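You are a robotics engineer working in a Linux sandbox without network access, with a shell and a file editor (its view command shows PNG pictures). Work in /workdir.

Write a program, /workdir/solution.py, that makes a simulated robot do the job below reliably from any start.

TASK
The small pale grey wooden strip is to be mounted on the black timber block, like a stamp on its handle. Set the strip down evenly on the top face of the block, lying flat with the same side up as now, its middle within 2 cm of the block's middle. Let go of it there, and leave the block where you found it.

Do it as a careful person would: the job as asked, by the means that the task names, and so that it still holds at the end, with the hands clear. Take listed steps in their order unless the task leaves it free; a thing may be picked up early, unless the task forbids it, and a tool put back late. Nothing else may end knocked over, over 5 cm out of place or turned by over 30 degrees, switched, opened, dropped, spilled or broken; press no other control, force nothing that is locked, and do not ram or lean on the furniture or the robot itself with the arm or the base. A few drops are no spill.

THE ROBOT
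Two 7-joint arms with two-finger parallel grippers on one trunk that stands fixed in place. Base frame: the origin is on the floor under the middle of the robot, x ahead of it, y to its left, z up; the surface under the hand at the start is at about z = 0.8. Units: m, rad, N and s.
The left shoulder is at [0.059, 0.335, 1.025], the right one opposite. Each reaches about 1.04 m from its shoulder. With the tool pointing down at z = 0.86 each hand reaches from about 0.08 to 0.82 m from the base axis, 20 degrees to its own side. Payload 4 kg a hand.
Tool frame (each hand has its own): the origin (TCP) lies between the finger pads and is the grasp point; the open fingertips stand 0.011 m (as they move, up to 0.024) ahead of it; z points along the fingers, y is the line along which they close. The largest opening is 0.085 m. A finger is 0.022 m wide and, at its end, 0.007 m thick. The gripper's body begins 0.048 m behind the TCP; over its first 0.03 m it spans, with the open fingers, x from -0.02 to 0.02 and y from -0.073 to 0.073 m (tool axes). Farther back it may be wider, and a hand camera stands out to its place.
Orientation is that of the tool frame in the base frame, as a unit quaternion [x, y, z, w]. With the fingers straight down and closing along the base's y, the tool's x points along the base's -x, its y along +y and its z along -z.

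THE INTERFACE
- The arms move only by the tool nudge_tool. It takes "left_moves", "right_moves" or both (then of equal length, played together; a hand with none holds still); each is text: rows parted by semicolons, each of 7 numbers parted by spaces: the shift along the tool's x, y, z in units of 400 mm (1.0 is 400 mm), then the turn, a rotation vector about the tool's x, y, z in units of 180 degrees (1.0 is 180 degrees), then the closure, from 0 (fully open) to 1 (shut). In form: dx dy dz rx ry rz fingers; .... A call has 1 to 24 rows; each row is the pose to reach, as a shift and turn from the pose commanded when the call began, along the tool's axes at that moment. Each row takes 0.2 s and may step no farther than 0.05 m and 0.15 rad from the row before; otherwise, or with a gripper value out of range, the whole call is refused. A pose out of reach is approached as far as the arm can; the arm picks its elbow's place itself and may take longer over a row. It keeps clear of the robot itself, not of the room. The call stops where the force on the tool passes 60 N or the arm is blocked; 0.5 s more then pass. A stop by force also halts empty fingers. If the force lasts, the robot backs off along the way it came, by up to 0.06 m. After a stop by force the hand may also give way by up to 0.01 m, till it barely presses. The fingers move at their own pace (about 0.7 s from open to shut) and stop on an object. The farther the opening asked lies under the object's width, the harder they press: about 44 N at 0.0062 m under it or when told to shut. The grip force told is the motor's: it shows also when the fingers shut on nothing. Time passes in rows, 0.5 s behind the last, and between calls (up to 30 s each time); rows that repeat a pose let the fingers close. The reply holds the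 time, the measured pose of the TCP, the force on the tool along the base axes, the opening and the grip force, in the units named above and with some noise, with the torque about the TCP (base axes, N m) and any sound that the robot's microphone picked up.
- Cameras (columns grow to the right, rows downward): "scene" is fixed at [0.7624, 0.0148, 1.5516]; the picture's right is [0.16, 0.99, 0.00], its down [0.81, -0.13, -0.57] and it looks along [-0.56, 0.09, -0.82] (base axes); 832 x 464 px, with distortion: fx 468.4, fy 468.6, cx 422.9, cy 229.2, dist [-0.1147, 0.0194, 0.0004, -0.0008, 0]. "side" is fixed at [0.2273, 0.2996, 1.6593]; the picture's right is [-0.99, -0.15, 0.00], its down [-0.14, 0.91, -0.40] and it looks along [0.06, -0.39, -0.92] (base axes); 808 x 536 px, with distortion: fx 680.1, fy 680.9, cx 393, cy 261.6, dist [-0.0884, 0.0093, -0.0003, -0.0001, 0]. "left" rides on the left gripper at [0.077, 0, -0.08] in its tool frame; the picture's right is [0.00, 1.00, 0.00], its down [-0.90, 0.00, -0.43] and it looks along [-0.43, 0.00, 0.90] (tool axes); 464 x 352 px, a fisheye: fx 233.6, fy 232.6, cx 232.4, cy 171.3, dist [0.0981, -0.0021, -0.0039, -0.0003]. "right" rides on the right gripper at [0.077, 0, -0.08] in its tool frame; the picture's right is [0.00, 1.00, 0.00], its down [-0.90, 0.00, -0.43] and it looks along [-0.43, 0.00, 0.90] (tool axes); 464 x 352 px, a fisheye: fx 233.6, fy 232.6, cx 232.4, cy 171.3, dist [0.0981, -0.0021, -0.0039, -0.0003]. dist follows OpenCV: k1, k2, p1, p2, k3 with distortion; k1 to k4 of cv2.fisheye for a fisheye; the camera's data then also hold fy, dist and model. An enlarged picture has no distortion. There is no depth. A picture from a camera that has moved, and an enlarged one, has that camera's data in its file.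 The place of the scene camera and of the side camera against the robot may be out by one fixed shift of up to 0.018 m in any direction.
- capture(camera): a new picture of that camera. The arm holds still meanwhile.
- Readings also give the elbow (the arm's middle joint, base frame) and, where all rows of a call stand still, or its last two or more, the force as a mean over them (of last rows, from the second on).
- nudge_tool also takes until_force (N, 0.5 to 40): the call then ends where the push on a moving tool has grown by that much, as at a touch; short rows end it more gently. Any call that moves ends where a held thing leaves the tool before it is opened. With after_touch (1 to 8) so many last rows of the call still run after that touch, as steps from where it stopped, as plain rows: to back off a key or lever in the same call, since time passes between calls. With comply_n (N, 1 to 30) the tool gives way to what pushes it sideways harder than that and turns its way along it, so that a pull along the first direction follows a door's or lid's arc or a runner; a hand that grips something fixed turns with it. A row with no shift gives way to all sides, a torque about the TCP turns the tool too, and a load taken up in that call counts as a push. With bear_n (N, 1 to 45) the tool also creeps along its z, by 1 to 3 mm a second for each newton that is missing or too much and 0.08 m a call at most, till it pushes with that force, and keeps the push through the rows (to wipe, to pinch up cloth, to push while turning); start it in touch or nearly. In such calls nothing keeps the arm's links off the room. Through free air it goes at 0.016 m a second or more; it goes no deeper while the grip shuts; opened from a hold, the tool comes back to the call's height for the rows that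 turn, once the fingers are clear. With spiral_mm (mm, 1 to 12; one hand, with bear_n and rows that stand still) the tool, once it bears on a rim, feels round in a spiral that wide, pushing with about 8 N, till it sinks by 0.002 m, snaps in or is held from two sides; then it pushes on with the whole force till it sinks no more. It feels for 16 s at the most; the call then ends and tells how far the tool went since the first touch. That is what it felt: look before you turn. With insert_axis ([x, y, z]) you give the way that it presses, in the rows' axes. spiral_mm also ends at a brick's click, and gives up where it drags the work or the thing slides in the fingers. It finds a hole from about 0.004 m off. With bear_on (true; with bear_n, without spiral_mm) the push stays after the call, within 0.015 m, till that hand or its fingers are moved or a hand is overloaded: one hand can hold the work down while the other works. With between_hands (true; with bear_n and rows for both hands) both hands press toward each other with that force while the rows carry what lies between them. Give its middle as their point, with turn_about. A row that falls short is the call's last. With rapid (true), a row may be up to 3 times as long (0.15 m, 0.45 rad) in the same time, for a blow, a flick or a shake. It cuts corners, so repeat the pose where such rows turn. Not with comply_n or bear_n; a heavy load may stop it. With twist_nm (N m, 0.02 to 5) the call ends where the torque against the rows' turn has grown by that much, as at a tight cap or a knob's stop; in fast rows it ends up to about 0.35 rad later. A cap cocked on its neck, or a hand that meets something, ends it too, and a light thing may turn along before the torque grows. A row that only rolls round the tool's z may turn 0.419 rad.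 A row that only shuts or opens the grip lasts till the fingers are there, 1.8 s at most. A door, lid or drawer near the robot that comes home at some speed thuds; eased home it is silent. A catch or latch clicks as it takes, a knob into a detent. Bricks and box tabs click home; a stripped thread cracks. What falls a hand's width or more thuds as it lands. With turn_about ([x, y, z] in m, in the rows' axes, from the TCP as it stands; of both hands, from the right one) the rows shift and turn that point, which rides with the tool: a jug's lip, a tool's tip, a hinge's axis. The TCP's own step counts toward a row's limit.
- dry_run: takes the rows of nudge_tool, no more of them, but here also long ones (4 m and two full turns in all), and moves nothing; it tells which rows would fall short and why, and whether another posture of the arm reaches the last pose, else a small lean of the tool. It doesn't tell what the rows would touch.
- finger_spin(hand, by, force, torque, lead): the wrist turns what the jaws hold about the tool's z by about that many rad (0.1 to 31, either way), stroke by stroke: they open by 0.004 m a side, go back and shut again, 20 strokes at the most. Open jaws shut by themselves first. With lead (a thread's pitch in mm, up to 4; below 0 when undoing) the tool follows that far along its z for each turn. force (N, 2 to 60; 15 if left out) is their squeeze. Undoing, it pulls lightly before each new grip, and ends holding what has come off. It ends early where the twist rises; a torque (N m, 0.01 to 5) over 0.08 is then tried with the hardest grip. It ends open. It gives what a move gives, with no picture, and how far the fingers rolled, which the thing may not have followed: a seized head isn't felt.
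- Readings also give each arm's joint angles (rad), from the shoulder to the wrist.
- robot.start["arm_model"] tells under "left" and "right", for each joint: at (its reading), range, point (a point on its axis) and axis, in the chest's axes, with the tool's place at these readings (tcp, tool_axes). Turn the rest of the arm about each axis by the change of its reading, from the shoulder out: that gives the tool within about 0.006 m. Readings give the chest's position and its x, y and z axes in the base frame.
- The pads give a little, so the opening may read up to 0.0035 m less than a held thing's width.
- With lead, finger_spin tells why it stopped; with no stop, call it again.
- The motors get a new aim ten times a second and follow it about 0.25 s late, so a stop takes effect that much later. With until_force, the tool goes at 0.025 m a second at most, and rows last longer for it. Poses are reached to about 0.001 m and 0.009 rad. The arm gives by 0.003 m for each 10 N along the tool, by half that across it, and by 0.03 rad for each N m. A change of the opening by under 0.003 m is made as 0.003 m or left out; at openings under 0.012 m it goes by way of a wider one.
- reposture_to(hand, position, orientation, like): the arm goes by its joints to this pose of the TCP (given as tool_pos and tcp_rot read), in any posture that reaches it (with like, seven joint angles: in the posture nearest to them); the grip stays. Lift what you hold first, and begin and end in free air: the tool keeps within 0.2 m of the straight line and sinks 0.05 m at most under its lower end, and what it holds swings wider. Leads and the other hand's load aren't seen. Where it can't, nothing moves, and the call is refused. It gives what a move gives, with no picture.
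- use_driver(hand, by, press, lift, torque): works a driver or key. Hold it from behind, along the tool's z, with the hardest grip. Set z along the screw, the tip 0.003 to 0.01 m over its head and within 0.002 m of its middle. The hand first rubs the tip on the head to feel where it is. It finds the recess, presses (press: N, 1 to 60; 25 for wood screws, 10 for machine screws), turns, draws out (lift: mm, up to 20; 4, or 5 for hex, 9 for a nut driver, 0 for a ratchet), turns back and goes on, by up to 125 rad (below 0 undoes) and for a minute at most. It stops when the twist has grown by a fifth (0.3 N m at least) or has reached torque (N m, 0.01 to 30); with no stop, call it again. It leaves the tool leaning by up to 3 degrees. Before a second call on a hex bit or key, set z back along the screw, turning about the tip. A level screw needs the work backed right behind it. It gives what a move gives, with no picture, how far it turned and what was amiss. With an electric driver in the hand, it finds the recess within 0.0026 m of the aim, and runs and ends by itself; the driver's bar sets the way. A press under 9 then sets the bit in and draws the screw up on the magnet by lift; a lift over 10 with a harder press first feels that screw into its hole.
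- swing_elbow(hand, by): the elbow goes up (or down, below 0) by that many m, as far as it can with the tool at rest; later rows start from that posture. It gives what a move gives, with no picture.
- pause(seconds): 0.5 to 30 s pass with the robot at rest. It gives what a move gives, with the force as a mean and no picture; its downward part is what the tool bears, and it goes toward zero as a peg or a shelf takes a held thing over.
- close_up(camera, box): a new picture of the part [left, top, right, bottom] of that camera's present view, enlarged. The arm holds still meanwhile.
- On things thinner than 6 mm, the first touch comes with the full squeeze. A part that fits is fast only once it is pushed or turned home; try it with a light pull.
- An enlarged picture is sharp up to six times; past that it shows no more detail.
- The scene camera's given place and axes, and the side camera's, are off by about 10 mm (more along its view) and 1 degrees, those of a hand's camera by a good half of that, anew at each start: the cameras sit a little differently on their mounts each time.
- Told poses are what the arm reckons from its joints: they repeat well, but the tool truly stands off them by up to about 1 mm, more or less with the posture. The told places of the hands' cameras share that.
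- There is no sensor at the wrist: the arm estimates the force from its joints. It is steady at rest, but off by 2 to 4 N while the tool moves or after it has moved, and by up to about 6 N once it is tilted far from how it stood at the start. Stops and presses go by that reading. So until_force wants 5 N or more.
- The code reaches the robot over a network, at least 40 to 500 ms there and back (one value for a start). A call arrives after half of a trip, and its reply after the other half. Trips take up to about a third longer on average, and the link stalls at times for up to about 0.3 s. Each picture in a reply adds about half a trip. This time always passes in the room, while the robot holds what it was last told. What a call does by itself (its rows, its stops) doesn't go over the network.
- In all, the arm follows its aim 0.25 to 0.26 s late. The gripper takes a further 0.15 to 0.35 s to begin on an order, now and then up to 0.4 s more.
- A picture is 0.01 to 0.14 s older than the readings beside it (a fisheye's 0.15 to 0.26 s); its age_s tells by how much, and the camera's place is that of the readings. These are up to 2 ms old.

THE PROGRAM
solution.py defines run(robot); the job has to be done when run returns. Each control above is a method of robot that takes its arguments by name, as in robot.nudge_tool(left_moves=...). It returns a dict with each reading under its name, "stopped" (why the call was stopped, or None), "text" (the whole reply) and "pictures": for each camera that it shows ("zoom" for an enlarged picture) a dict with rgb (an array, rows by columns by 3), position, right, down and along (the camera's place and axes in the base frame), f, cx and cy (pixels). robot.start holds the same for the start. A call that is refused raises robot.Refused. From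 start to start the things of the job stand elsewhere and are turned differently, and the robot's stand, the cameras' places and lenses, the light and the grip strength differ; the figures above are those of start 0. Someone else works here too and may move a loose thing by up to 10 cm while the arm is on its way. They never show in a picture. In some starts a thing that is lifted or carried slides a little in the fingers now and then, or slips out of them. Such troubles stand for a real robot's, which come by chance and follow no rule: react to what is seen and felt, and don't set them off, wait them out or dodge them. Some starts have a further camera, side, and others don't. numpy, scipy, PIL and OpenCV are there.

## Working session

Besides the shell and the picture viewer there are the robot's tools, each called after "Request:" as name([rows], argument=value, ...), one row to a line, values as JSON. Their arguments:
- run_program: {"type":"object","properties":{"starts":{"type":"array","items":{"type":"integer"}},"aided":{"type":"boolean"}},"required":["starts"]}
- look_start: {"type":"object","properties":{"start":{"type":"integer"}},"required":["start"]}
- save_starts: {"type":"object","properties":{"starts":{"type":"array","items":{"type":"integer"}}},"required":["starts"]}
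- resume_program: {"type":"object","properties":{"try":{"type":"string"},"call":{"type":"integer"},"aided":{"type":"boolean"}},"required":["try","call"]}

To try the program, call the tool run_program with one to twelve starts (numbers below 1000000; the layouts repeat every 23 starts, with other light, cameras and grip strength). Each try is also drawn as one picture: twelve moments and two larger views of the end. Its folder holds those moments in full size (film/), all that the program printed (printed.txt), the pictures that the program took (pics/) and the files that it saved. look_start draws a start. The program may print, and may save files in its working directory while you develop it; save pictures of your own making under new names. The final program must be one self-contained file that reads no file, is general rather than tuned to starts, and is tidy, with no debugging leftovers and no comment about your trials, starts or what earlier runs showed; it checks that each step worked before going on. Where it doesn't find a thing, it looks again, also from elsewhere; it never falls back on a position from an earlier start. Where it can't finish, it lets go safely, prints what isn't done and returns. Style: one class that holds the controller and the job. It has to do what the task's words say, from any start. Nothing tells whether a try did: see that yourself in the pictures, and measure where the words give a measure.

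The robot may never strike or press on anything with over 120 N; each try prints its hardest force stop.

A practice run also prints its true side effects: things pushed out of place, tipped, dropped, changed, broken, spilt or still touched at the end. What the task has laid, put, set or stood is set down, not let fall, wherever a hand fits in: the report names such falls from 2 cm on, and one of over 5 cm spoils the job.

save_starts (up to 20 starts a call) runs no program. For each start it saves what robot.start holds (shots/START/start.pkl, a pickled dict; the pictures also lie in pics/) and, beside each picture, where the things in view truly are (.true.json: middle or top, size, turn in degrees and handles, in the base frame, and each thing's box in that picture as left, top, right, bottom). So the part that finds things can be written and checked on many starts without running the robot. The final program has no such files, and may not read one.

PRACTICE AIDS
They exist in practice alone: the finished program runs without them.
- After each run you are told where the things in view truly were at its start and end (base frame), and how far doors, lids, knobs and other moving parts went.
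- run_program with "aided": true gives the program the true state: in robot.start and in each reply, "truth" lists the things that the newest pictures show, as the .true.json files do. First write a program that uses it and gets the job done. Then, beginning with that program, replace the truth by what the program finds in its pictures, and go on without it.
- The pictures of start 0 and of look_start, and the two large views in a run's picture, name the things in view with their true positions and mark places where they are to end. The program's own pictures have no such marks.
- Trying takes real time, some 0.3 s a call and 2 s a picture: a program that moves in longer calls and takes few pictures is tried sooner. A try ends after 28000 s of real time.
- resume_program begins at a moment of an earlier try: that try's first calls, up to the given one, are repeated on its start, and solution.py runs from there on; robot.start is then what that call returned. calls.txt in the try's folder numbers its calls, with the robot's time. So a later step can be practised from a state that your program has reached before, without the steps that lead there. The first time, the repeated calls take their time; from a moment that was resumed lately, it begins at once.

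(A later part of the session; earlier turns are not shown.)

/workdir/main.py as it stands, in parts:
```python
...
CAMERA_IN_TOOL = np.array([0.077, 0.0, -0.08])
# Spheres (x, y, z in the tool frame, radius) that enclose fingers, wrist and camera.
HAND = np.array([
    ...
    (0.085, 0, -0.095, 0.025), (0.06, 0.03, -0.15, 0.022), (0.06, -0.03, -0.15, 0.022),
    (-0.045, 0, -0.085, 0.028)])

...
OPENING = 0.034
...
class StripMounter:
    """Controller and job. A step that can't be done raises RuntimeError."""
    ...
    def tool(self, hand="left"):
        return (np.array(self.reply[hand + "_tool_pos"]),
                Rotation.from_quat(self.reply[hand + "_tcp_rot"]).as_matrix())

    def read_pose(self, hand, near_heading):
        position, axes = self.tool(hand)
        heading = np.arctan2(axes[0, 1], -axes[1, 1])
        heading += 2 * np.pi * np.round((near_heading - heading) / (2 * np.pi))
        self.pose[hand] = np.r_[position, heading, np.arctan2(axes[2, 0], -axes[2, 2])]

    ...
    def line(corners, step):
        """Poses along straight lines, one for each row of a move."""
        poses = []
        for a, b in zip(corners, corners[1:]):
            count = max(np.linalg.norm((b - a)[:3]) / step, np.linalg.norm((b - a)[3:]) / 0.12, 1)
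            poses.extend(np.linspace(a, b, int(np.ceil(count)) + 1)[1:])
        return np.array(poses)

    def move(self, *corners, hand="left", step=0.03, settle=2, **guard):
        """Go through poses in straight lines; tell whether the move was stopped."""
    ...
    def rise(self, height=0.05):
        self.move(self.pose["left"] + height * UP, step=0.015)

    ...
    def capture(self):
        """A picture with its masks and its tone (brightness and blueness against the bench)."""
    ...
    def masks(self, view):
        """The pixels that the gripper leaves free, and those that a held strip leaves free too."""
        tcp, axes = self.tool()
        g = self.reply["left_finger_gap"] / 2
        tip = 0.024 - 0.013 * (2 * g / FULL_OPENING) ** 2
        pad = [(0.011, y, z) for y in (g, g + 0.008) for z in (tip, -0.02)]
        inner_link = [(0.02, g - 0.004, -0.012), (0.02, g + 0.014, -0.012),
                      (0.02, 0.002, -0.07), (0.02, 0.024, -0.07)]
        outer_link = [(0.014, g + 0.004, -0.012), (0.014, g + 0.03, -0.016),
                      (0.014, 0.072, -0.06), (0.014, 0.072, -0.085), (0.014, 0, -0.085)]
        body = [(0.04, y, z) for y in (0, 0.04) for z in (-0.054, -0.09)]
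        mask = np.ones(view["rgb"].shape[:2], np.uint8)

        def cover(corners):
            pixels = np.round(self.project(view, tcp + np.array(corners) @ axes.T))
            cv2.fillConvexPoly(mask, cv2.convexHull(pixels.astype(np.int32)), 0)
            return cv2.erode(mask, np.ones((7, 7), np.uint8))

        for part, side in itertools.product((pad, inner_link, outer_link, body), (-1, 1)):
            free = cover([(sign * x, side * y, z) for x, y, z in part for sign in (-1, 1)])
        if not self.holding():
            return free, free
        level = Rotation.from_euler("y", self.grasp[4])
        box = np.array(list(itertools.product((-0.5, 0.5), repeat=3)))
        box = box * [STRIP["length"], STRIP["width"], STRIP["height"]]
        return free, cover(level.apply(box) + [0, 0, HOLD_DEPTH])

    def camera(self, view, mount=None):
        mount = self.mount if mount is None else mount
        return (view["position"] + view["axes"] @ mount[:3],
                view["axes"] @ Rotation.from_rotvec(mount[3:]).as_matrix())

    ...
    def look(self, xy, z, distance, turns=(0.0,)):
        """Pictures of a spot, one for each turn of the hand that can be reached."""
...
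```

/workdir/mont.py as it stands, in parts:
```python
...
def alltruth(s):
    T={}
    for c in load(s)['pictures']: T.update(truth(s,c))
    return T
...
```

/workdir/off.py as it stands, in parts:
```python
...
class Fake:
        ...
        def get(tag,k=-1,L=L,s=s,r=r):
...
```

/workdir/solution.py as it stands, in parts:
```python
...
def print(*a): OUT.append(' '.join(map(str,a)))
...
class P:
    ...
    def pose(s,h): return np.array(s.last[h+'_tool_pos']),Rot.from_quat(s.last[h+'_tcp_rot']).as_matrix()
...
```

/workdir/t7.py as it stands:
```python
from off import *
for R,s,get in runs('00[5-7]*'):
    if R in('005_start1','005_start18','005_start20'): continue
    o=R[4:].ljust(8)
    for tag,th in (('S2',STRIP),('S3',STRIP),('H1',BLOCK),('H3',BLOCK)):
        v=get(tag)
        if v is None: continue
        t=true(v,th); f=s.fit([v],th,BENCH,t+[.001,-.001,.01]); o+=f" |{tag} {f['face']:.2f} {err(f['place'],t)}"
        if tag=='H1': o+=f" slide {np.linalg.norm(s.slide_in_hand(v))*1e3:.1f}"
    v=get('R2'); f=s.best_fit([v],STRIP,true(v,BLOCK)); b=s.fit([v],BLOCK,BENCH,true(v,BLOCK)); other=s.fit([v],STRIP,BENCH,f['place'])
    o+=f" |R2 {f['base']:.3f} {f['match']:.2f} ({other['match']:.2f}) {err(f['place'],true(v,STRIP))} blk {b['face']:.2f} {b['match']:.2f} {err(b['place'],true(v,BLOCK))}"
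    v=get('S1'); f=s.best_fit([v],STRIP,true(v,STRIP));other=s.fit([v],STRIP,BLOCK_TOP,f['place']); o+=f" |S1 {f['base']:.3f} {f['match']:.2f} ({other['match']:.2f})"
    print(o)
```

```bash
cd /workdir && python - <<'E'
s=open('main.py').read()
s=s.replace('Rotation.from_euler("y", self.grasp[4])','Rotation.from_euler("y", -self.grasp[4])')
s=s.replace("that enclose fingers, wrist and camera.","for fingers, wrist, camera and the strip's tip.")
s=s.replace("    (-0.045, 0, -0.085, 0.028)])","    (-0.045, 0, -0.085, 0.028), (0.035, 0, 0.038, 0.002)])")
open('main.py','w').write(s)
E
cat > dev_tail.py <<'E'


import pickle, functools
_LOG, _PICS = [], []
def _short(x):
    if isinstance(x, dict):
        if 'rgb' in x: return 'pic%d' % x['n']
        if 'length' in x: return x['name']
        return '{' + ' '.join(f'{k}={_short(v)}' for k, v in x.items()) + '}'
    if isinstance(x, (list, tuple)): return '[' + ' '.join(map(_short, x)) + ']'
    if isinstance(x, np.ndarray): return np.array2string(x, precision=4, suppress_small=True, threshold=10, max_line_width=999).replace('\n', '')
    if isinstance(x, float): return '%.3f' % x
    return str(x)
def _wrap(name):
    f = getattr(StripMounter, name)
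    def g(self, *a, **k):
        r = f(self, *a, **k)
        if name == 'capture':
            r['n'] = len(_PICS)
            _PICS.append(dict(pic={k: v for k, v in r.items() if k not in ('tone', 'free', 'unladen', 'axes')}, last={k: v for k, v in self.reply.items() if k not in ('pictures', 'truth')}, q=self.pose['left'], mount=self.mount, frame=self.frame, grasp=self.grasp, opening=self.opening['left']))
        extra = ''
        if name == 'move': extra = f" at {_short(self.pose[k.get('hand', 'left')])} t={self.reply['clock']} gap={self.reply['left_finger_gap']} F={self.reply['left_contact_force']} {(self.reply['stopped'] or '')[:90]} " + ' '.join(l for l in self.reply['text'].split('\n') if 'short' in l or 'sound' in l)
        if name == 'calibrate': extra = _short(self.mount)
        _LOG.append(f"{name} {_short(a)} -> {_short(r)}{extra}")
        return r
    setattr(StripMounter, name, g)
for _n in 'capture move calibrate find_frame fit locate still_there plan_grasp pick_up touch_down set_down inspect put_back bright_things'.split(): _wrap(_n)
def run(robot):
    try: StripMounter(robot).run()
    finally:
        open('log.txt', 'w').write('\n'.join(_LOG)); pickle.dump(_PICS, open('dev.pkl', 'wb'))
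E
cat main.py dev_tail.py > solution.py; python t8.py | egrep '^(1|13|17|18|20) '; python t7.py 2>&1 | tail -1; df -h . | tail -1
```

```text
1 pitch 40 turn 15 room 0.020 n 25 unreach 25 worst 0.020 [] 0
13 pitch 25 turn 0 room 0.024 n 18 unreach 0 worst 0.024 [] 0
17 pitch 20 turn 0 room 0.024 n 17 unreach 0 worst 0.021 [] 0
18 pitch 40 turn -51 room 0.021 n 18 unreach 0 worst 0.021 [] 0
20 pitch 30 turn -6 room 0.022 n 17 unreach 10 worst 0.020 [] 0
AttributeError: 'StripMounter' object has no attribute 'slide_in_hand'
/dev/vda        252G  2.1G   80G   3% /
```

Request:
run_program(starts=[41,24,38])

```text
start 41: the program ran to its end; ended at 68 s after 30 calls; force stops 0; side effects: none; picture: runs/008_start41/film.png
truly, at the start (base frame, m): wooden packer middle [0.417, -0.14, 0.808], turned 90.0 degrees; timber offcut middle [0.681, -0.306, 0.818], turned -166.0 degrees; nut driver middle [0.628, 0.022, 0.816], turned 94.0 degrees; gauge coupler first cam lever middle [0.609, 0.241, 0.818], turned to 0.0 degrees (shut 0.0, open 125.0); gauge coupler second cam lever middle [0.66, 0.243, 0.818], turned to 0.0 degrees (shut 0.0, open 125.0); gauge coupler middle [0.632, 0.29, 0.827], turned -177.0 degrees; test valve lever middle [0.616, 0.315, 0.845], turned to 0.0 degrees (shut 0.0, open 90.0); pump inlet clamp screw middle [0.895, -0.098, 0.843], turned to 630.0 degrees (shut 0.0, open 720.0)
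truly, at the end (base frame, m): wooden packer middle [0.681, -0.305, 0.844], turned 41.0 degrees; timber offcut middle [0.681, -0.306, 0.818], turned -166.0 degrees; pump outlet clamp screw middle [0.734, -0.156, 0.855], turned to 630.0 degrees (shut 0.0, open 720.0); outlet hose middle [0.847, -0.252, 0.85]; pump wire middle [0.841, -0.282, 0.824]; pump inlet clamp screw middle [0.895, -0.098, 0.843], turned to 630.0 degrees (shut 0.0, open 720.0); nut driver middle [0.628, 0.022, 0.816], turned 94.0 degrees; rear clamp screw middle [0.981, -0.29, 0.83], turned to 0.0 degrees (shut 0.0, open 1980.0); cam adapter middle [1.003, -0.308, 0.818], turned 85.0 degrees; inlet hose middle [0.903, 0.058, 0.819]; spare wire middle [1.066, -0.355, 0.898]
truly, parts that move: gauge coupler first cam lever turns from 0 (shut) to 125 (open) degrees: 0 at the start, 0 to 0 on the way, 0 at the end; gauge coupler second cam lever turns from 0 (shut) to 125 (open) degrees: 0 at the start, 0 to 0 on the way, 0 at the end; test valve lever turns from 0 (shut) to 90 (open) degrees: 0 at the start, 0 to 0 on the way, 0 at the end; pump inlet clamp screw turns from 0 (shut) to 720 (open) degrees: 630 at the start, 630 to 630 on the way, 630 at the end; spare clamp screw turns from 0 (shut) to 720 (open) degrees: 0 at the start, 0 to 0 on the way, 0 at the end; pump outlet clamp screw turns from 0 (shut) to 720 (open) degrees: 630 at the start, 630 to 630 on the way, 630 at the end; rear clamp screw turns from 0 (shut) to 1980 (open) degrees: 0 at the start, 0 to 0 on the way, 0 at the end
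The strip lies on the middle of the block.

start 24: the program ran to its end; ended at 59 s after 29 calls; force stops 0; side effects: none; picture: runs/008_start24/film.png
truly, at the start (base frame, m): wooden packer middle [0.317, -0.1, 0.808], turned 90.0 degrees; timber offcut middle [0.568, -0.202, 0.818], turned -129.0 degrees; pump outlet clamp screw middle [0.584, -0.056, 0.855], turned to 630.0 degrees (shut 0.0, open 720.0); nut driver middle [0.478, 0.122, 0.816], turned 94.0 degrees; outlet hose middle [0.697, -0.152, 0.85]; pump wire middle [0.691, -0.182, 0.824]; gauge coupler first cam lever middle [0.459, 0.341, 0.818], turned to 0.0 degrees (shut 0.0, open 125.0); gauge coupler second cam lever middle [0.51, 0.343, 0.818], turned to 0.0 degrees (shut 0.0, open 125.0); gauge coupler middle [0.482, 0.39, 0.827], turned -177.0 degrees
truly, at the end (base frame, m): wooden packer middle [0.337, 0.008, 0.808], turned -13.0 degrees; timber offcut middle [0.568, -0.202, 0.818], turned -129.0 degrees; pump outlet clamp screw middle [0.584, -0.056, 0.855], turned to 630.0 degrees (shut 0.0, open 720.0); nut driver middle [0.478, 0.122, 0.816], turned 94.0 degrees; outlet hose middle [0.697, -0.152, 0.85]; pump wire middle [0.691, -0.182, 0.824]; gauge coupler first cam lever middle [0.459, 0.341, 0.818], turned to 0.0 degrees (shut 0.0, open 125.0)
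truly, parts that move: pump outlet clamp screw turns from 0 (shut) to 720 (open) degrees: 630 at the start, 630 to 630 on the way, 630 at the end; gauge coupler first cam lever turns from 0 (shut) to 125 (open) degrees: 0 at the start, 0 to 0 on the way, 0 at the end; gauge coupler second cam lever turns from 0 (shut) to 125 (open) degrees: 0 at the start, 0 to 0 on the way, 0 at the end; test valve lever turns from 0 (shut) to 90 (open) degrees: 0 at the start, 0 to 0 on the way, 0 at the end; spare clamp screw turns from 0 (shut) to 720 (open) degrees: 0 at the start, 0 to 0 on the way, 0 at the end; strainer hose clamp screw turns from 0 (shut) to 720 (open) degrees: 630 at the start, 630 to 630 on the way, 630 at the end; rear clamp screw turns from 0 (shut) to 1980 (open) degrees: 0 at the start, 0 to 0 on the way, 0 at the end; pump inlet clamp screw turns from 0 (shut) to 720 (open) degrees: 630 at the start, 630 to 630 on the way, 630 at the end
Not done, the strip is not mounted: the arm was stopped on its way.

start 38: the program ran to its end; ended at 72 s after 38 calls; force stops 0; side effects: none; picture: runs/008_start38/film.png
truly, at the start (base frame, m): wooden packer middle [0.362, 0.077, 0.808], turned 90.0 degrees; timber offcut middle [0.607, -0.119, 0.818], turned -162.0 degrees; nut driver middle [0.528, 0.122, 0.816], turned 94.0 degrees; gauge coupler first cam lever middle [0.509, 0.341, 0.818], turned to 0.0 degrees (shut 0.0, open 125.0); gauge coupler second cam lever middle [0.56, 0.343, 0.818], turned to 0.0 degrees (shut 0.0, open 125.0); pump outlet clamp screw middle [0.634, -0.056, 0.855], turned to 630.0 degrees (shut 0.0, open 720.0); gauge coupler middle [0.532, 0.39, 0.827], turned -177.0 degrees; test valve lever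 middle [0.516, 0.415, 0.845], turned to 0.0 degrees (shut 0.0, open 90.0); inlet hose middle [0.803, 0.158, 0.819]; pump inlet clamp screw middle [0.795, 0.002, 0.843], turned to 630.0 degrees (shut 0.0, open 720.0); hose clamp middle [0.671, 0.417, 0.809], turned 100.0 degrees; spare clamp screw middle [0.61, 0.446, 0.809], turned to 0.0 degrees (shut 0.0, open 720.0); spare clamp screw middle [0.657, 0.429, 0.809], turned to 0.0 degrees (shut 0.0, open 720.0); hose clamp middle [0.622, 0.46, 0.809], turned -170.0 degrees; strainer bowl middle [0.778, 0.405, 0.875], turned 90.0 degrees; clamp tray middle [0.65, 0.465, 0.815], turned 90.0 degrees
truly, at the end (base frame, m): wooden packer middle [0.608, -0.118, 0.844], turned 96.0 degrees; timber offcut middle [0.607, -0.119, 0.818], turned -162.0 degrees; pump outlet clamp screw middle [0.634, -0.056, 0.855], turned to 630.0 degrees (shut 0.0, open 720.0); outlet hose middle [0.747, -0.152, 0.85]; pump wire middle [0.741, -0.182, 0.824]; pump inlet clamp screw middle [0.795, 0.002, 0.843], turned to 630.0 degrees (shut 0.0, open 720.0); nut driver middle [0.528, 0.122, 0.816], turned 94.0 degrees; inlet hose middle [0.803, 0.158, 0.819]; rear clamp screw middle [0.881, -0.19, 0.83], turned to 0.0 degrees (shut 0.0, open 1980.0); cam adapter middle [0.903, -0.208, 0.818], turned 85.0 degrees; gauge coupler second cam lever middle [0.56, 0.343, 0.818], turned to 0.0 degrees (shut 0.0, open 125.0); spare wire middle [0.966, -0.255, 0.898]; gauge coupler first cam lever middle [0.509, 0.341, 0.818], turned to 0.0 degrees (shut 0.0, open 125.0)
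truly, parts that move: gauge coupler first cam lever turns from 0 (shut) to 125 (open) degrees: 0 at the start, 0 to 0 on the way, 0 at the end; gauge coupler second cam lever turns from 0 (shut) to 125 (open) degrees: 0 at the start, 0 to 0 on the way, 0 at the end; pump outlet clamp screw turns from 0 (shut) to 720 (open) degrees: 630 at the start, 630 to 630 on the way, 630 at the end; test valve lever turns from 0 (shut) to 90 (open) degrees: 0 at the start, 0 to 0 on the way, 0 at the end; pump inlet clamp screw turns from 0 (shut) to 720 (open) degrees: 630 at the start, 630 to 630 on the way, 630 at the end; spare clamp screw turns from 0 (shut) to 720 (open) degrees: 0 at the start, 0 to 0 on the way, 0 at the end; spare clamp screw turns from 0 (shut) to 720 (open) degrees: 0 at the start, 0 to 0 on the way, 0 at the end; rear clamp screw turns from 0 (shut) to 1980 (open) degrees: 0 at the start, 0 to 0 on the way, 0 at the end
The strip lies on the middle of the block.
```

```bash
cd /workdir && grep -v '^fit' runs/008_start24/log.txt | cut -c1-330 | tail -32; tail -8 runs/008_start24/calls.txt | cut -c1-200
```

```text
move [[ 0.4952 -0.1583  0.951  -0.551   0.3486] [ 0.5527 -0.1394  0.9537 -1.3359  0.3491] [ 0.5527 -0.1394  0.9537 -1.3359  0.3491]] -> False at [ 0.5539 -0.1396  0.954  -1.3394  0.3504] t=20.7 gap=0.034 F=[-0.1, -1.1, 0.6]  
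capture [] -> pic4
bright_things [[pic3 pic4] [ 0.5663 -0.203   0.8864]] -> [[ 0.4463 -0.241   0.856 ] [ 0.4463 -0.239   0.856 ] [ 0.4463 -0.237   0.856 ] ... [ 0.6863 -0.123   0.856 ] [ 0.6863 -0.121   0.856 ] [ 0.6863 -0.119   0.856 ]]
locate [block] -> {place=[ 0.5663 -0.203   0.8864] base=0.800 face=0.983292 match=0.7496475}
move [[ 0.5539 -0.1396  0.954  -1.3394  0.3504] [ 0.2857 -0.0462  0.9438 -1.0344  0.1745] [ 0.2857 -0.0462  0.9438 -1.0344  0.1745]] -> False at [ 0.2854 -0.0463  0.943  -1.0354  0.175 ] t=25.8 gap=0.034 F=[-0.9, -1.1, 0.4]  
capture [] -> pic5
locate [strip None] -> {place=[ 0.3168 -0.0994  0.2159] base=0.800 face=0.983 match=0.940}
plan_grasp [{place=[ 0.3168 -0.0994  0.2159] base=0.800 face=0.983 match=0.940} {place=[ 0.5663 -0.203   0.8864] base=0.800 face=0.983292 match=0.7496475}] -> [ 0.3055 -0.1019  0.8286  0.2159  0.6981]
move [[ 0.2854 -0.0463  0.943  -1.0354  0.175 ] [ 0.3055 -0.1019  0.8986  0.2159  0.6981] [ 0.3055 -0.1019  0.8986  0.2159  0.6981]] -> False at [ 0.3052 -0.1016  0.899   0.2215  0.7076] t=31.4 gap=0.034 F=[1.2, -1.4, -0.7]  
capture [] -> pic6
still_there [pic6 strip {place=[ 0.3168 -0.0994  0.2159] base=0.800 face=0.983 match=0.940}] -> True
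move [[ 0.3055 -0.1019  0.8286  0.2159  0.6981]] -> False at [ 0.3057 -0.1024  0.8282  0.2098  0.6978] t=35.3 gap=0.034 F=[0.0, -1.7, -2.3]  
capture [] -> pic7
still_there [pic7 strip {place=[ 0.3168 -0.0994  0.2159] base=0.800 face=0.983 match=0.940}] -> False
move [[ 0.3057 -0.1024  0.8732  0.2098  0.6978]] -> False at [ 0.3056 -0.1024  0.8734  0.2112  0.6982] t=37.2 gap=0.034 F=[0.3, -0.4, -1.3]  
pick_up [{place=[ 0.3168 -0.0994  0.2159] base=0.800 face=0.983 match=0.940} {place=[ 0.5663 -0.203   0.8864] base=0.800 face=0.983292 match=0.7496475} 0.034] -> False
move [[ 0.3056 -0.1024  0.8734  0.2112  0.6982] [ 0.2852 -0.0461  1.0578 -1.0351  0.1745] [ 0.2852 -0.0461  1.0578 -1.0351  0.1745]] -> False at [ 0.2865 -0.045   1.0578 -1.0337  0.1751] t=41.1 gap=0.034 F=[1.1, -1.0, -0.9]  
capture [] -> pic8
move [[ 0.2865 -0.045   1.0578 -1.0337  0.1751] [ 0.3175 -0.0888  0.9438 -1.0231  0.1745] [ 0.3175 -0.0888  0.9438 -1.0231  0.1745]] -> False at [ 0.3165 -0.0886  0.944  -1.0248  0.1796] t=44.5 gap=0.034 F=[-1.2, -0.9, 0.4]  
capture [] -> pic9
locate [strip [ 0.3168 -0.0994  0.2159]] -> {place=[ 0.3488 -0.1417  0.201 ] base=0.800 face=0.983 match=0.955}
plan_grasp [{place=[ 0.3488 -0.1417  0.201 ] base=0.800 face=0.983 match=0.955} {place=[ 0.5663 -0.203   0.8864] base=0.800 face=0.983292 match=0.7496475}] -> [ 0.3374 -0.144   0.8286  0.201   0.6981]
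move [[ 0.3165 -0.0886  0.944  -1.0248  0.1796] [ 0.3374 -0.144   0.8986  0.201   0.6981] [ 0.3374 -0.144   0.8986  0.201   0.6981]] -> False at [ 0.3375 -0.144   0.8979  0.1986  0.6982] t=48.7 gap=0.034 F=[0.3, -2.5, -1.4]  
capture [] -> pic10
still_there [pic10 strip {place=[ 0.3488 -0.1417  0.201 ] base=0.800 face=0.983 match=0.955}] -> True
move [[ 0.3374 -0.144   0.8286  0.201   0.6981]] -> False at [ 0.3383 -0.1441  0.8287  0.2002  0.6994] t=52.6 gap=0.034 F=[-1.4, -1.6, 0.3]  
capture [] -> pic11
still_there [pic11 strip {place=[ 0.3488 -0.1417  0.201 ] base=0.800 face=0.983 match=0.955}] -> True
move [[ 0.3383 -0.1441  0.8287  0.2002  0.6994]] -> False at [ 0.3384 -0.1446  0.8288  0.206   0.6998] t=54.1 gap=0.0156 F=[-1.1, -1.4, 0.1]  
move [[ 0.3384 -0.1446  0.8738  0.206   0.6998]] -> False at [ 0.3379 -0.1442  0.8736  0.206   0.6998] t=55.8 gap=0.0156 F=[-0.4, -2.3, -1.7]  
pick_up [{place=[ 0.3488 -0.1417  0.201 ] base=0.800 face=0.983 match=0.955} {place=[ 0.5663 -0.203   0.8864] base=0.800 face=0.983292 match=0.7496475} 0.034] -> True
move [[ 0.2876 -0.0578  0.8736  0.206   0.6998] [ 0.4336 -0.0431  0.8896 -1.9934  0.6981] [ 0.5744 -0.1851  0.8896 -1.9934  0.6981]] -> True at [ 0.3262 -0.0542  0.8774 -0.3601  0.6923] t=58.5 gap=0.0 F=[0.1, -0.3, -0.4] stopped in row 10 (left hand): the held thing left the tool; the commanded pose is now the 
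22 44.5 s capture
23 48.7 s nudge_tool
24 48.8 s capture
25 52.6 s nudge_tool
26 52.6 s capture
27 54.1 s nudge_tool
28 55.8 s nudge_tool
29 58.5 s nudge_tool
```

View /workdir/runs/008_start24/film.png

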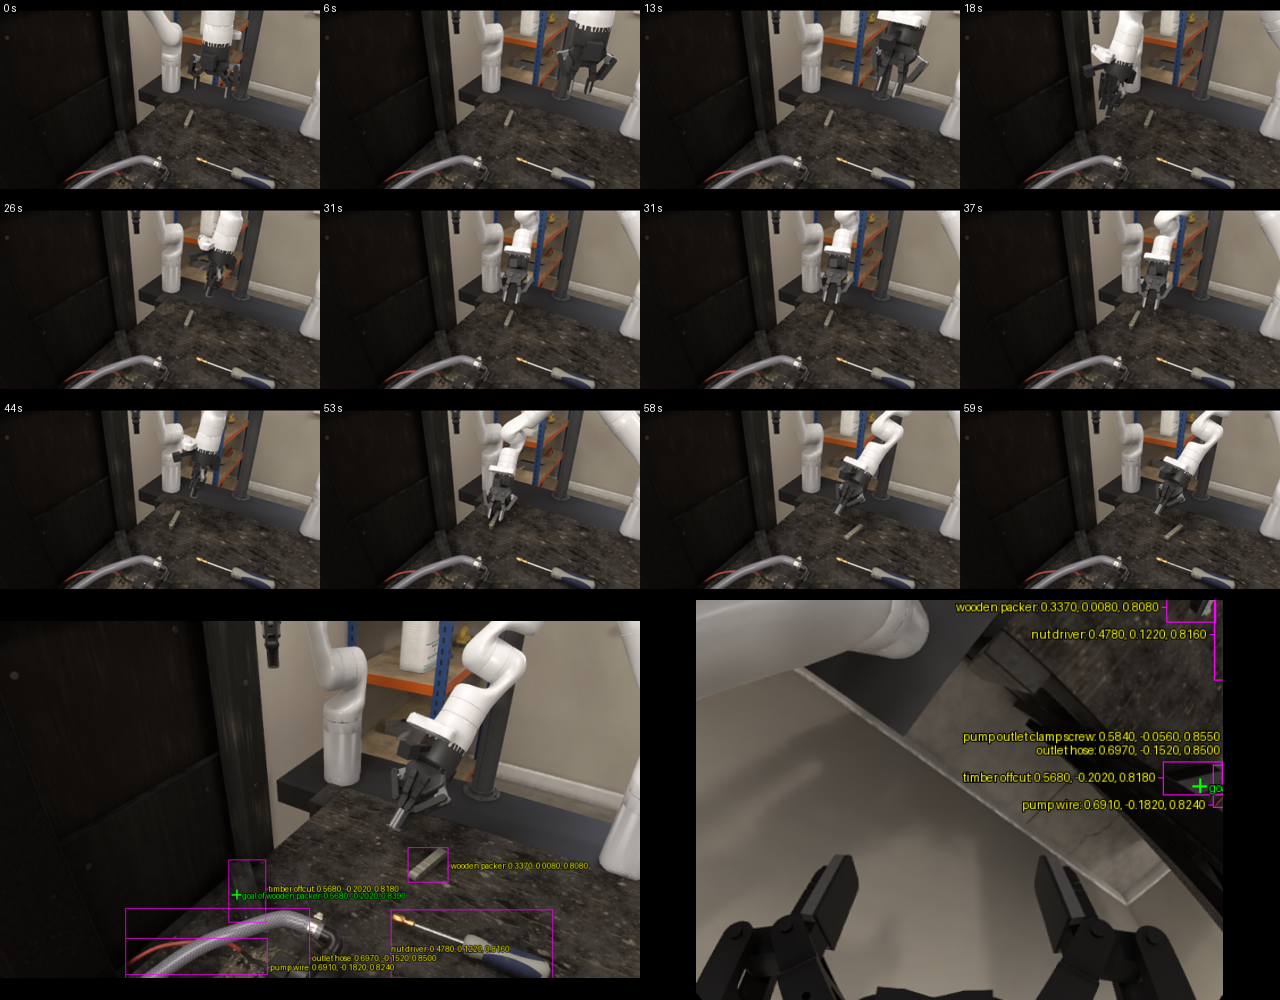

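```bash
cd /workdir && cat main.py > solution.py && cat >> solution.py <<'E'

def run(robot):
    import pickle
    s = StripMounter(robot); s.read_pose('left', -0.36); s.frame = np.array([.433, -.253]); s.opening['left'] = OPENING
    print(robot.start['text'][:400])
    s.rise()
    s.look([.337, .008], .816, .2)
    r = robot.capture(camera='left'); print([t for t in r['truth'] if 'packer' in t['name']])
    r = robot.close_up(camera='left', box=[142, 10, 322, 190])
    cv2.imwrite('zoom.png', r['pictures']['zoom']['rgb'][..., ::-1])
E
```

```text
(no output)
```

Request:
resume_program(try="008_start24", call=29, aided=true)

```text
start 24: the program ran to its end; ended at 64 s after 5 calls; force stops 0; side effects: none; picture: runs/009_start24/film.png
truly, at the start (base frame, m): wooden packer middle [0.317, -0.1, 0.808], turned 90.0 degrees; timber offcut middle [0.568, -0.202, 0.818], turned -129.0 degrees; pump outlet clamp screw middle [0.584, -0.056, 0.855], turned to 630.0 degrees (shut 0.0, open 720.0); nut driver middle [0.478, 0.122, 0.816], turned 94.0 degrees; outlet hose middle [0.697, -0.152, 0.85]; pump wire middle [0.691, -0.182, 0.824]; gauge coupler first cam lever middle [0.459, 0.341, 0.818], turned to 0.0 degrees (shut 0.0, open 125.0); gauge coupler second cam lever middle [0.51, 0.343, 0.818], turned to 0.0 degrees (shut 0.0, open 125.0); gauge coupler middle [0.482, 0.39, 0.827], turned -177.0 degrees
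truly, at the end (base frame, m): wooden packer middle [0.337, 0.008, 0.808], turned -13.0 degrees; timber offcut middle [0.568, -0.202, 0.818], turned -129.0 degrees; nut driver middle [0.478, 0.122, 0.816], turned 94.0 degrees; pump outlet clamp screw middle [0.584, -0.056, 0.855], turned to 630.0 degrees (shut 0.0, open 720.0); gauge coupler first cam lever middle [0.459, 0.341, 0.818], turned to 0.0 degrees (shut 0.0, open 125.0); gauge coupler second cam lever middle [0.51, 0.343, 0.818], turned to 0.0 degrees (shut 0.0, open 125.0); gauge coupler middle [0.482, 0.39, 0.827], turned -177.0 degrees; test valve lever middle [0.466, 0.415, 0.845], turned to 0.0 degrees (shut 0.0, open 90.0)
truly, parts that move: pump outlet clamp screw turns from 0 (shut) to 720 (open) degrees: 630 at the start, 630 to 630 on the way, 630 at the end; gauge coupler first cam lever turns from 0 (shut) to 125 (open) degrees: 0 at the start, 0 to 0 on the way, 0 at the end; gauge coupler second cam lever turns from 0 (shut) to 125 (open) degrees: 0 at the start, 0 to 0 on the way, 0 at the end; test valve lever turns from 0 (shut) to 90 (open) degrees: 0 at the start, 0 to 0 on the way, 0 at the end; spare clamp screw turns from 0 (shut) to 720 (open) degrees: 0 at the start, 0 to 0 on the way, 0 at the end; rear clamp screw turns from 0 (shut) to 1980 (open) degrees: 0 at the start, 0 to 0 on the way, 0 at the end
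clock: 58.5
left_tool_pos: [0.3261, -0.0541, 0.8773]
left_tcp_rot: [0.925, -0.168, 0.334, 0.059]
left_contact_force: [0.1, -0.3, -0.4]
left_moment: [-0.17, -0.09, 0.09]
left_finger_gap: 0.0
left_grip_force: 19.8
left_joint angles: [1.695, 0.503, 0.503, 2.241, 1.52, 0.311, -2.388]
left_elbow: [0.041, 0.1258, 1.392]
right_tool_pos: [0.2198, -0.4003, 1.0802]
right_tcp_rot: [0.435, 0.9, 0.001, 0.0]
ri
[{'name': 'wooden packer', 'centre': [0.337, 0.008, 0.808], 'size': [0.033, 0.096, 0.016], 'yaw': -13.0, 'tilt': 90, 'foot_top_z': [0.781, 0.834]}]
```

View /workdir/runs/009_start24/zoom.png

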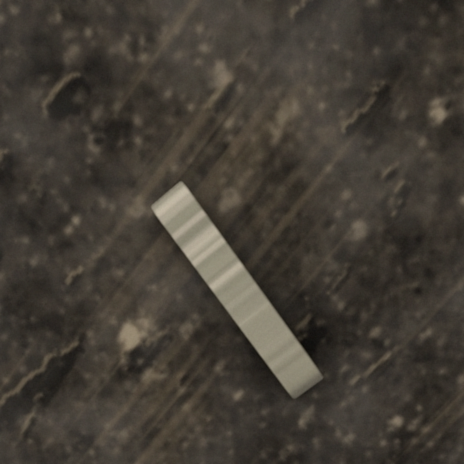

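```bash
cd /workdir && python - <<'E'
import mont
print(mont.alltruth(0)['wooden packer'])
E
grep -v '^fit' runs/008_start24/log.txt | tail -1 | cut -c200-700; grep -c 'left the tool' runs/008_*/log.txt; grep -v '^fit' runs/008_start38/log.txt | egrep -v '^(move|capture|plan|bright)' | sed 's/\[{[^]]*\][^]]*}\]//' | cut -c1-60,150-260
```

```text
{'name': 'wooden packer', 'centre': [0.296, 0.114, 0.808], 'size': [0.033, 0.096, 0.016], 'yaw': 90.0, 'tilt': 0, 'foot_top_z': [0.8, 0.816], 'box': [316, 369, 394, 388]}
0 F=[0.1, -0.3, -0.4] stopped in row 10 (left hand): the held thing left the tool; the commanded pose is now the 
runs/008_start24/log.txt:1
runs/008_start38/log.txt:0
runs/008_start41/log.txt:0
calibrate [[pic0 pic1 pic2]] -> True[ 0.0026 -0.002   0.0147
find_frame [pic1] -> [ 0.49  -0.254]
locate [block] -> {place=[ 0.6103 -0.1178  0.3276] base=0.80
locate [strip None] -> {place=[0.3642 0.0774 0.23  ] base=0.
still_there [pic6 strip {place=[0.3642 0.0774 0.23  ] base=0
still_there [pic7 strip {place=[0.3642 0.0774 0.23  ] base=0
pick_up [{place=[0.3642 0.0774 0.23  ] base=0.800 face=0.982 0.034] -> False
locate [strip [0.3642 0.0774 0.23  ]] -> {place=[0.423  0.12
still_there [pic10 strip {place=[0.423  0.1283 0.254 ] base=
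still_there [pic11 strip {place=[0.423  0.1283 0.254 ] base=
pick_up [{place=[0.423  0.1283 0.254 ] base=0.800 face=0.982 0.034] -> True
touch_down [[ 0.6059 -0.1193  0.865   0.3276  0.2618]] -> Tr
still_there [pic12 block {place=[ 0.6103 -0.1178  0.3276] ba
set_down [{place=[ 0.6103 -0.1178  0.3276] base=0.800 face=0
inspect  -> True
```

```bash
cd /workdir && cat main.py > solution.py && cat >> solution.py <<'E'

def run(robot):
    np.set_printoptions(suppress=True, precision=1)
    s = StripMounter(robot); s.read_pose('left', 0.2); s.frame = np.array([.433, -.253]); s.opening['left'] = 0.
    C = [s.pose['left']] + [np.array(c) for c in ([0.2876, -0.0578, 0.8736, 0.206, 0.6998], [0.4336, -0.0431, 0.8896, -1.9934, 0.6981], [0.5744, -0.1851, 0.8896, -1.9934, 0.6981])]
    W = s.line(C, .025)
    for k in range(1, len(W), 2):
        st = s.move(W[k], step=.025, settle=0)
        r = robot.capture(camera='left'); t = [t for t in r['truth'] if 'packer' in t['name']]
        p, A = s.tool()
        print(k, s.reply['clock'], st, s.reply['left_finger_gap'], s.reply['left_grip_force'], [((np.array(t['centre']) - p) @ A * 1e3, t['tilt']) for t in t], s.reply['left_joint angles'][4:])
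        if st: break
E
```

```text
(no output)
```

Request:
resume_program(try="008_start24", call=28, aided=true)

```text
start 24: the program ran to its end; ended at 74 s after 30 calls; force stops 0; side effects: lath is still touched; picture: runs/010_start24/film.png
truly, at the start (base frame, m): wooden packer middle [0.317, -0.1, 0.808], turned 90.0 degrees; timber offcut middle [0.568, -0.202, 0.818], turned -129.0 degrees; pump outlet clamp screw middle [0.584, -0.056, 0.855], turned to 630.0 degrees (shut 0.0, open 720.0); nut driver middle [0.478, 0.122, 0.816], turned 94.0 degrees; outlet hose middle [0.697, -0.152, 0.85]; pump wire middle [0.691, -0.182, 0.824]; gauge coupler first cam lever middle [0.459, 0.341, 0.818], turned to 0.0 degrees (shut 0.0, open 125.0); gauge coupler second cam lever middle [0.51, 0.343, 0.818], turned to 0.0 degrees (shut 0.0, open 125.0); gauge coupler middle [0.482, 0.39, 0.827], turned -177.0 degrees
truly, at the end (base frame, m): wooden packer middle [0.553, -0.179, 0.865], turned -36.0 degrees; timber offcut middle [0.568, -0.202, 0.818], turned -129.0 degrees; pump outlet clamp screw middle [0.584, -0.056, 0.855], turned to 630.0 degrees (shut 0.0, open 720.0); outlet hose middle [0.697, -0.152, 0.85]; pump wire middle [0.691, -0.182, 0.824]; rear clamp screw middle [0.831, -0.19, 0.83], turned to 0.0 degrees (shut 0.0, open 1980.0); cam adapter middle [0.853, -0.208, 0.818], turned 85.0 degrees; nut driver middle [0.478, 0.122, 0.816], turned 94.0 degrees; spare wire middle [0.916, -0.255, 0.898]
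truly, parts that move: pump outlet clamp screw turns from 0 (shut) to 720 (open) degrees: 630 at the start, 630 to 630 on the way, 630 at the end; gauge coupler first cam lever turns from 0 (shut) to 125 (open) degrees: 0 at the start, 0 to 0 on the way, 0 at the end; gauge coupler second cam lever turns from 0 (shut) to 125 (open) degrees: 0 at the start, 0 to 0 on the way, 0 at the end; test valve lever turns from 0 (shut) to 90 (open) degrees: 0 at the start, 0 to 0 on the way, 0 at the end; spare clamp screw turns from 0 (shut) to 720 (open) degrees: 0 at the start, 0 to 0 on the way, 0 at the end; rear clamp screw turns from 0 (shut) to 1980 (open) degrees: 0 at the start, 0 to 0 on the way, 0 at the end; front clamp screw turns from 0 (shut) to 720 (open) degrees: 0 at the start, 0 to 0 on the way, 0 at the end
1 56.8 False 0.0156 25.3 [(array([-4.7, -0.4, 22.8]), 0)] [0.714, 0.901, -2.119]
3 58.1 False 0.0156 25.1 [(array([-4.2, -0.4, 22.4]), 0)] [0.75, 0.85, -2.234]
5 59.1 False 0.0156 24.9 [(array([-4.3, -0.1, 22.4]), 0)] [0.96, 0.658, -2.211]
7 60.2 False 0.0156 24.3 [(array([-4.1, -0.9, 26.7]), 1)] [1.307, 0.403, -2.307]
9 61.7 False 0.0156 25.1 [(array([-4.3, -0.9, 26.5]), 1)] [2.011, 0.279, -2.704]
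11 62.9 False 0.0156 24.5 [(array([-3.7, -0.9, 26.3]), 1)] [2.546, 0.344, -2.84]
13 64.0 False 0.0156 25.0 [(array([-4.4, -2. , 25.9]), 0)] [2.911, 0.333, -2.796]
15 65.0 False 0.0156 25.0 [(array([-5.3, -1.5, 25.5]), 1)] [3.081, 0.164, -2.56]
17 66.1 False 0.0156 24.3 [(array([-5.1, -2.3, 26.2]), 1)] [3.081, -0.051, -2.197]
19 67.4 False 0.0156 24.7 [(array([-5.7, -1.3, 26.1]), 1)] [3.081, -0.333, -1.941]
21 68.5 False 0.0156 24.9 [(array([-6.3, -1.5, 25.5]), 1)] [3.081, -0.614, -1.724]
23 69.7 False 0.0156 25.0 [(array([-5.9, -1.6, 25.4]), 1)] [2.985, -0.801, -1.56]
25 70.8 False 0.0156 24.3 [(array([-6.2, -2.1, 25.7]), 1)] [2.887, -0.902, -1.52]
27 72.2 False 0.0156 25.2 [(array([-6. , -1.5, 25.4]), 1)] [2.735, -1.044, -1.464]
29 73.4 False 0.0156 25.2 [(array([-6.2, -1.3, 26.5]), 1)] [2.634, -1.192, -1.491]
```

```bash
cd /workdir && cat main.py > solution.py && cat >> solution.py <<'E'

def run(robot):
    np.set_printoptions(suppress=True, precision=1)
    s = StripMounter(robot); s.read_pose('left', 0.2); s.frame = np.array([.433, -.253]); s.opening['left'] = 0.
    C = [s.pose['left']] + [np.array(c) for c in ([0.2876, -0.0578, 0.8736, 0.206, 0.6998], [0.4336, -0.0431, 0.8896, -1.9934, 0.6981])]
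    W = s.line(C, .025); W = np.array([x for a, b in zip([C[0], *W], W) for x in ((a + b) / 2, b)])
    for part in (W[:18], W[18:36]):
        st = s.move(*part, step=.025, settle=0)
        r = robot.capture(camera='left'); t = [t for t in r['truth'] if 'packer' in t['name']]
        p, A = s.tool()
        print(s.reply['clock'], s.reply['stopped'], s.reply['left_finger_gap'], s.reply['left_grip_force'], [((np.array(t['centre']) - p) @ A * 1e3, t['tilt']) for t in t])
        if st: break
E
```

```text
(no output)
```

Request:
resume_program(try="008_start24", call=28, aided=true)

```text
start 24: the program ran to its end; ended at 64 s after 4 calls; force stops 0; side effects: lath is still touched; picture: runs/011_start24/film.png
truly, at the start (base frame, m): wooden packer middle [0.317, -0.1, 0.808], turned 90.0 degrees; timber offcut middle [0.568, -0.202, 0.818], turned -129.0 degrees; pump outlet clamp screw middle [0.584, -0.056, 0.855], turned to 630.0 degrees (shut 0.0, open 720.0); nut driver middle [0.478, 0.122, 0.816], turned 94.0 degrees; outlet hose middle [0.697, -0.152, 0.85]; pump wire middle [0.691, -0.182, 0.824]; gauge coupler first cam lever middle [0.459, 0.341, 0.818], turned to 0.0 degrees (shut 0.0, open 125.0); gauge coupler second cam lever middle [0.51, 0.343, 0.818], turned to 0.0 degrees (shut 0.0, open 125.0); gauge coupler middle [0.482, 0.39, 0.827], turned -177.0 degrees
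truly, at the end (base frame, m): wooden packer middle [0.399, -0.058, 0.865], turned -3.0 degrees; timber offcut middle [0.568, -0.202, 0.818], turned -129.0 degrees; pump outlet clamp screw middle [0.584, -0.056, 0.855], turned to 630.0 degrees (shut 0.0, open 720.0); nut driver middle [0.478, 0.122, 0.816], turned 94.0 degrees; outlet hose middle [0.697, -0.152, 0.85]; pump wire middle [0.691, -0.182, 0.824]; gauge coupler first cam lever middle [0.459, 0.341, 0.818], turned to 0.0 degrees (shut 0.0, open 125.0); gauge coupler second cam lever middle [0.51, 0.343, 0.818], turned to 0.0 degrees (shut 0.0, open 125.0); inlet hose middle [0.753, 0.158, 0.819]; gauge coupler middle [0.482, 0.39, 0.827], turned -177.0 degrees
truly, parts that move: pump outlet clamp screw turns from 0 (shut) to 720 (open) degrees: 630 at the start, 630 to 630 on the way, 630 at the end; gauge coupler first cam lever turns from 0 (shut) to 125 (open) degrees: 0 at the start, 0 to 0 on the way, 0 at the end; gauge coupler second cam lever turns from 0 (shut) to 125 (open) degrees: 0 at the start, 0 to 0 on the way, 0 at the end
60.0 None 0.0156 25.3 [(array([-4.4, -0.2, 22.7]), 0)]
64.3 None 0.0156 25.1 [(array([-5.7, -2.1, 22.4]), 0)]
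```

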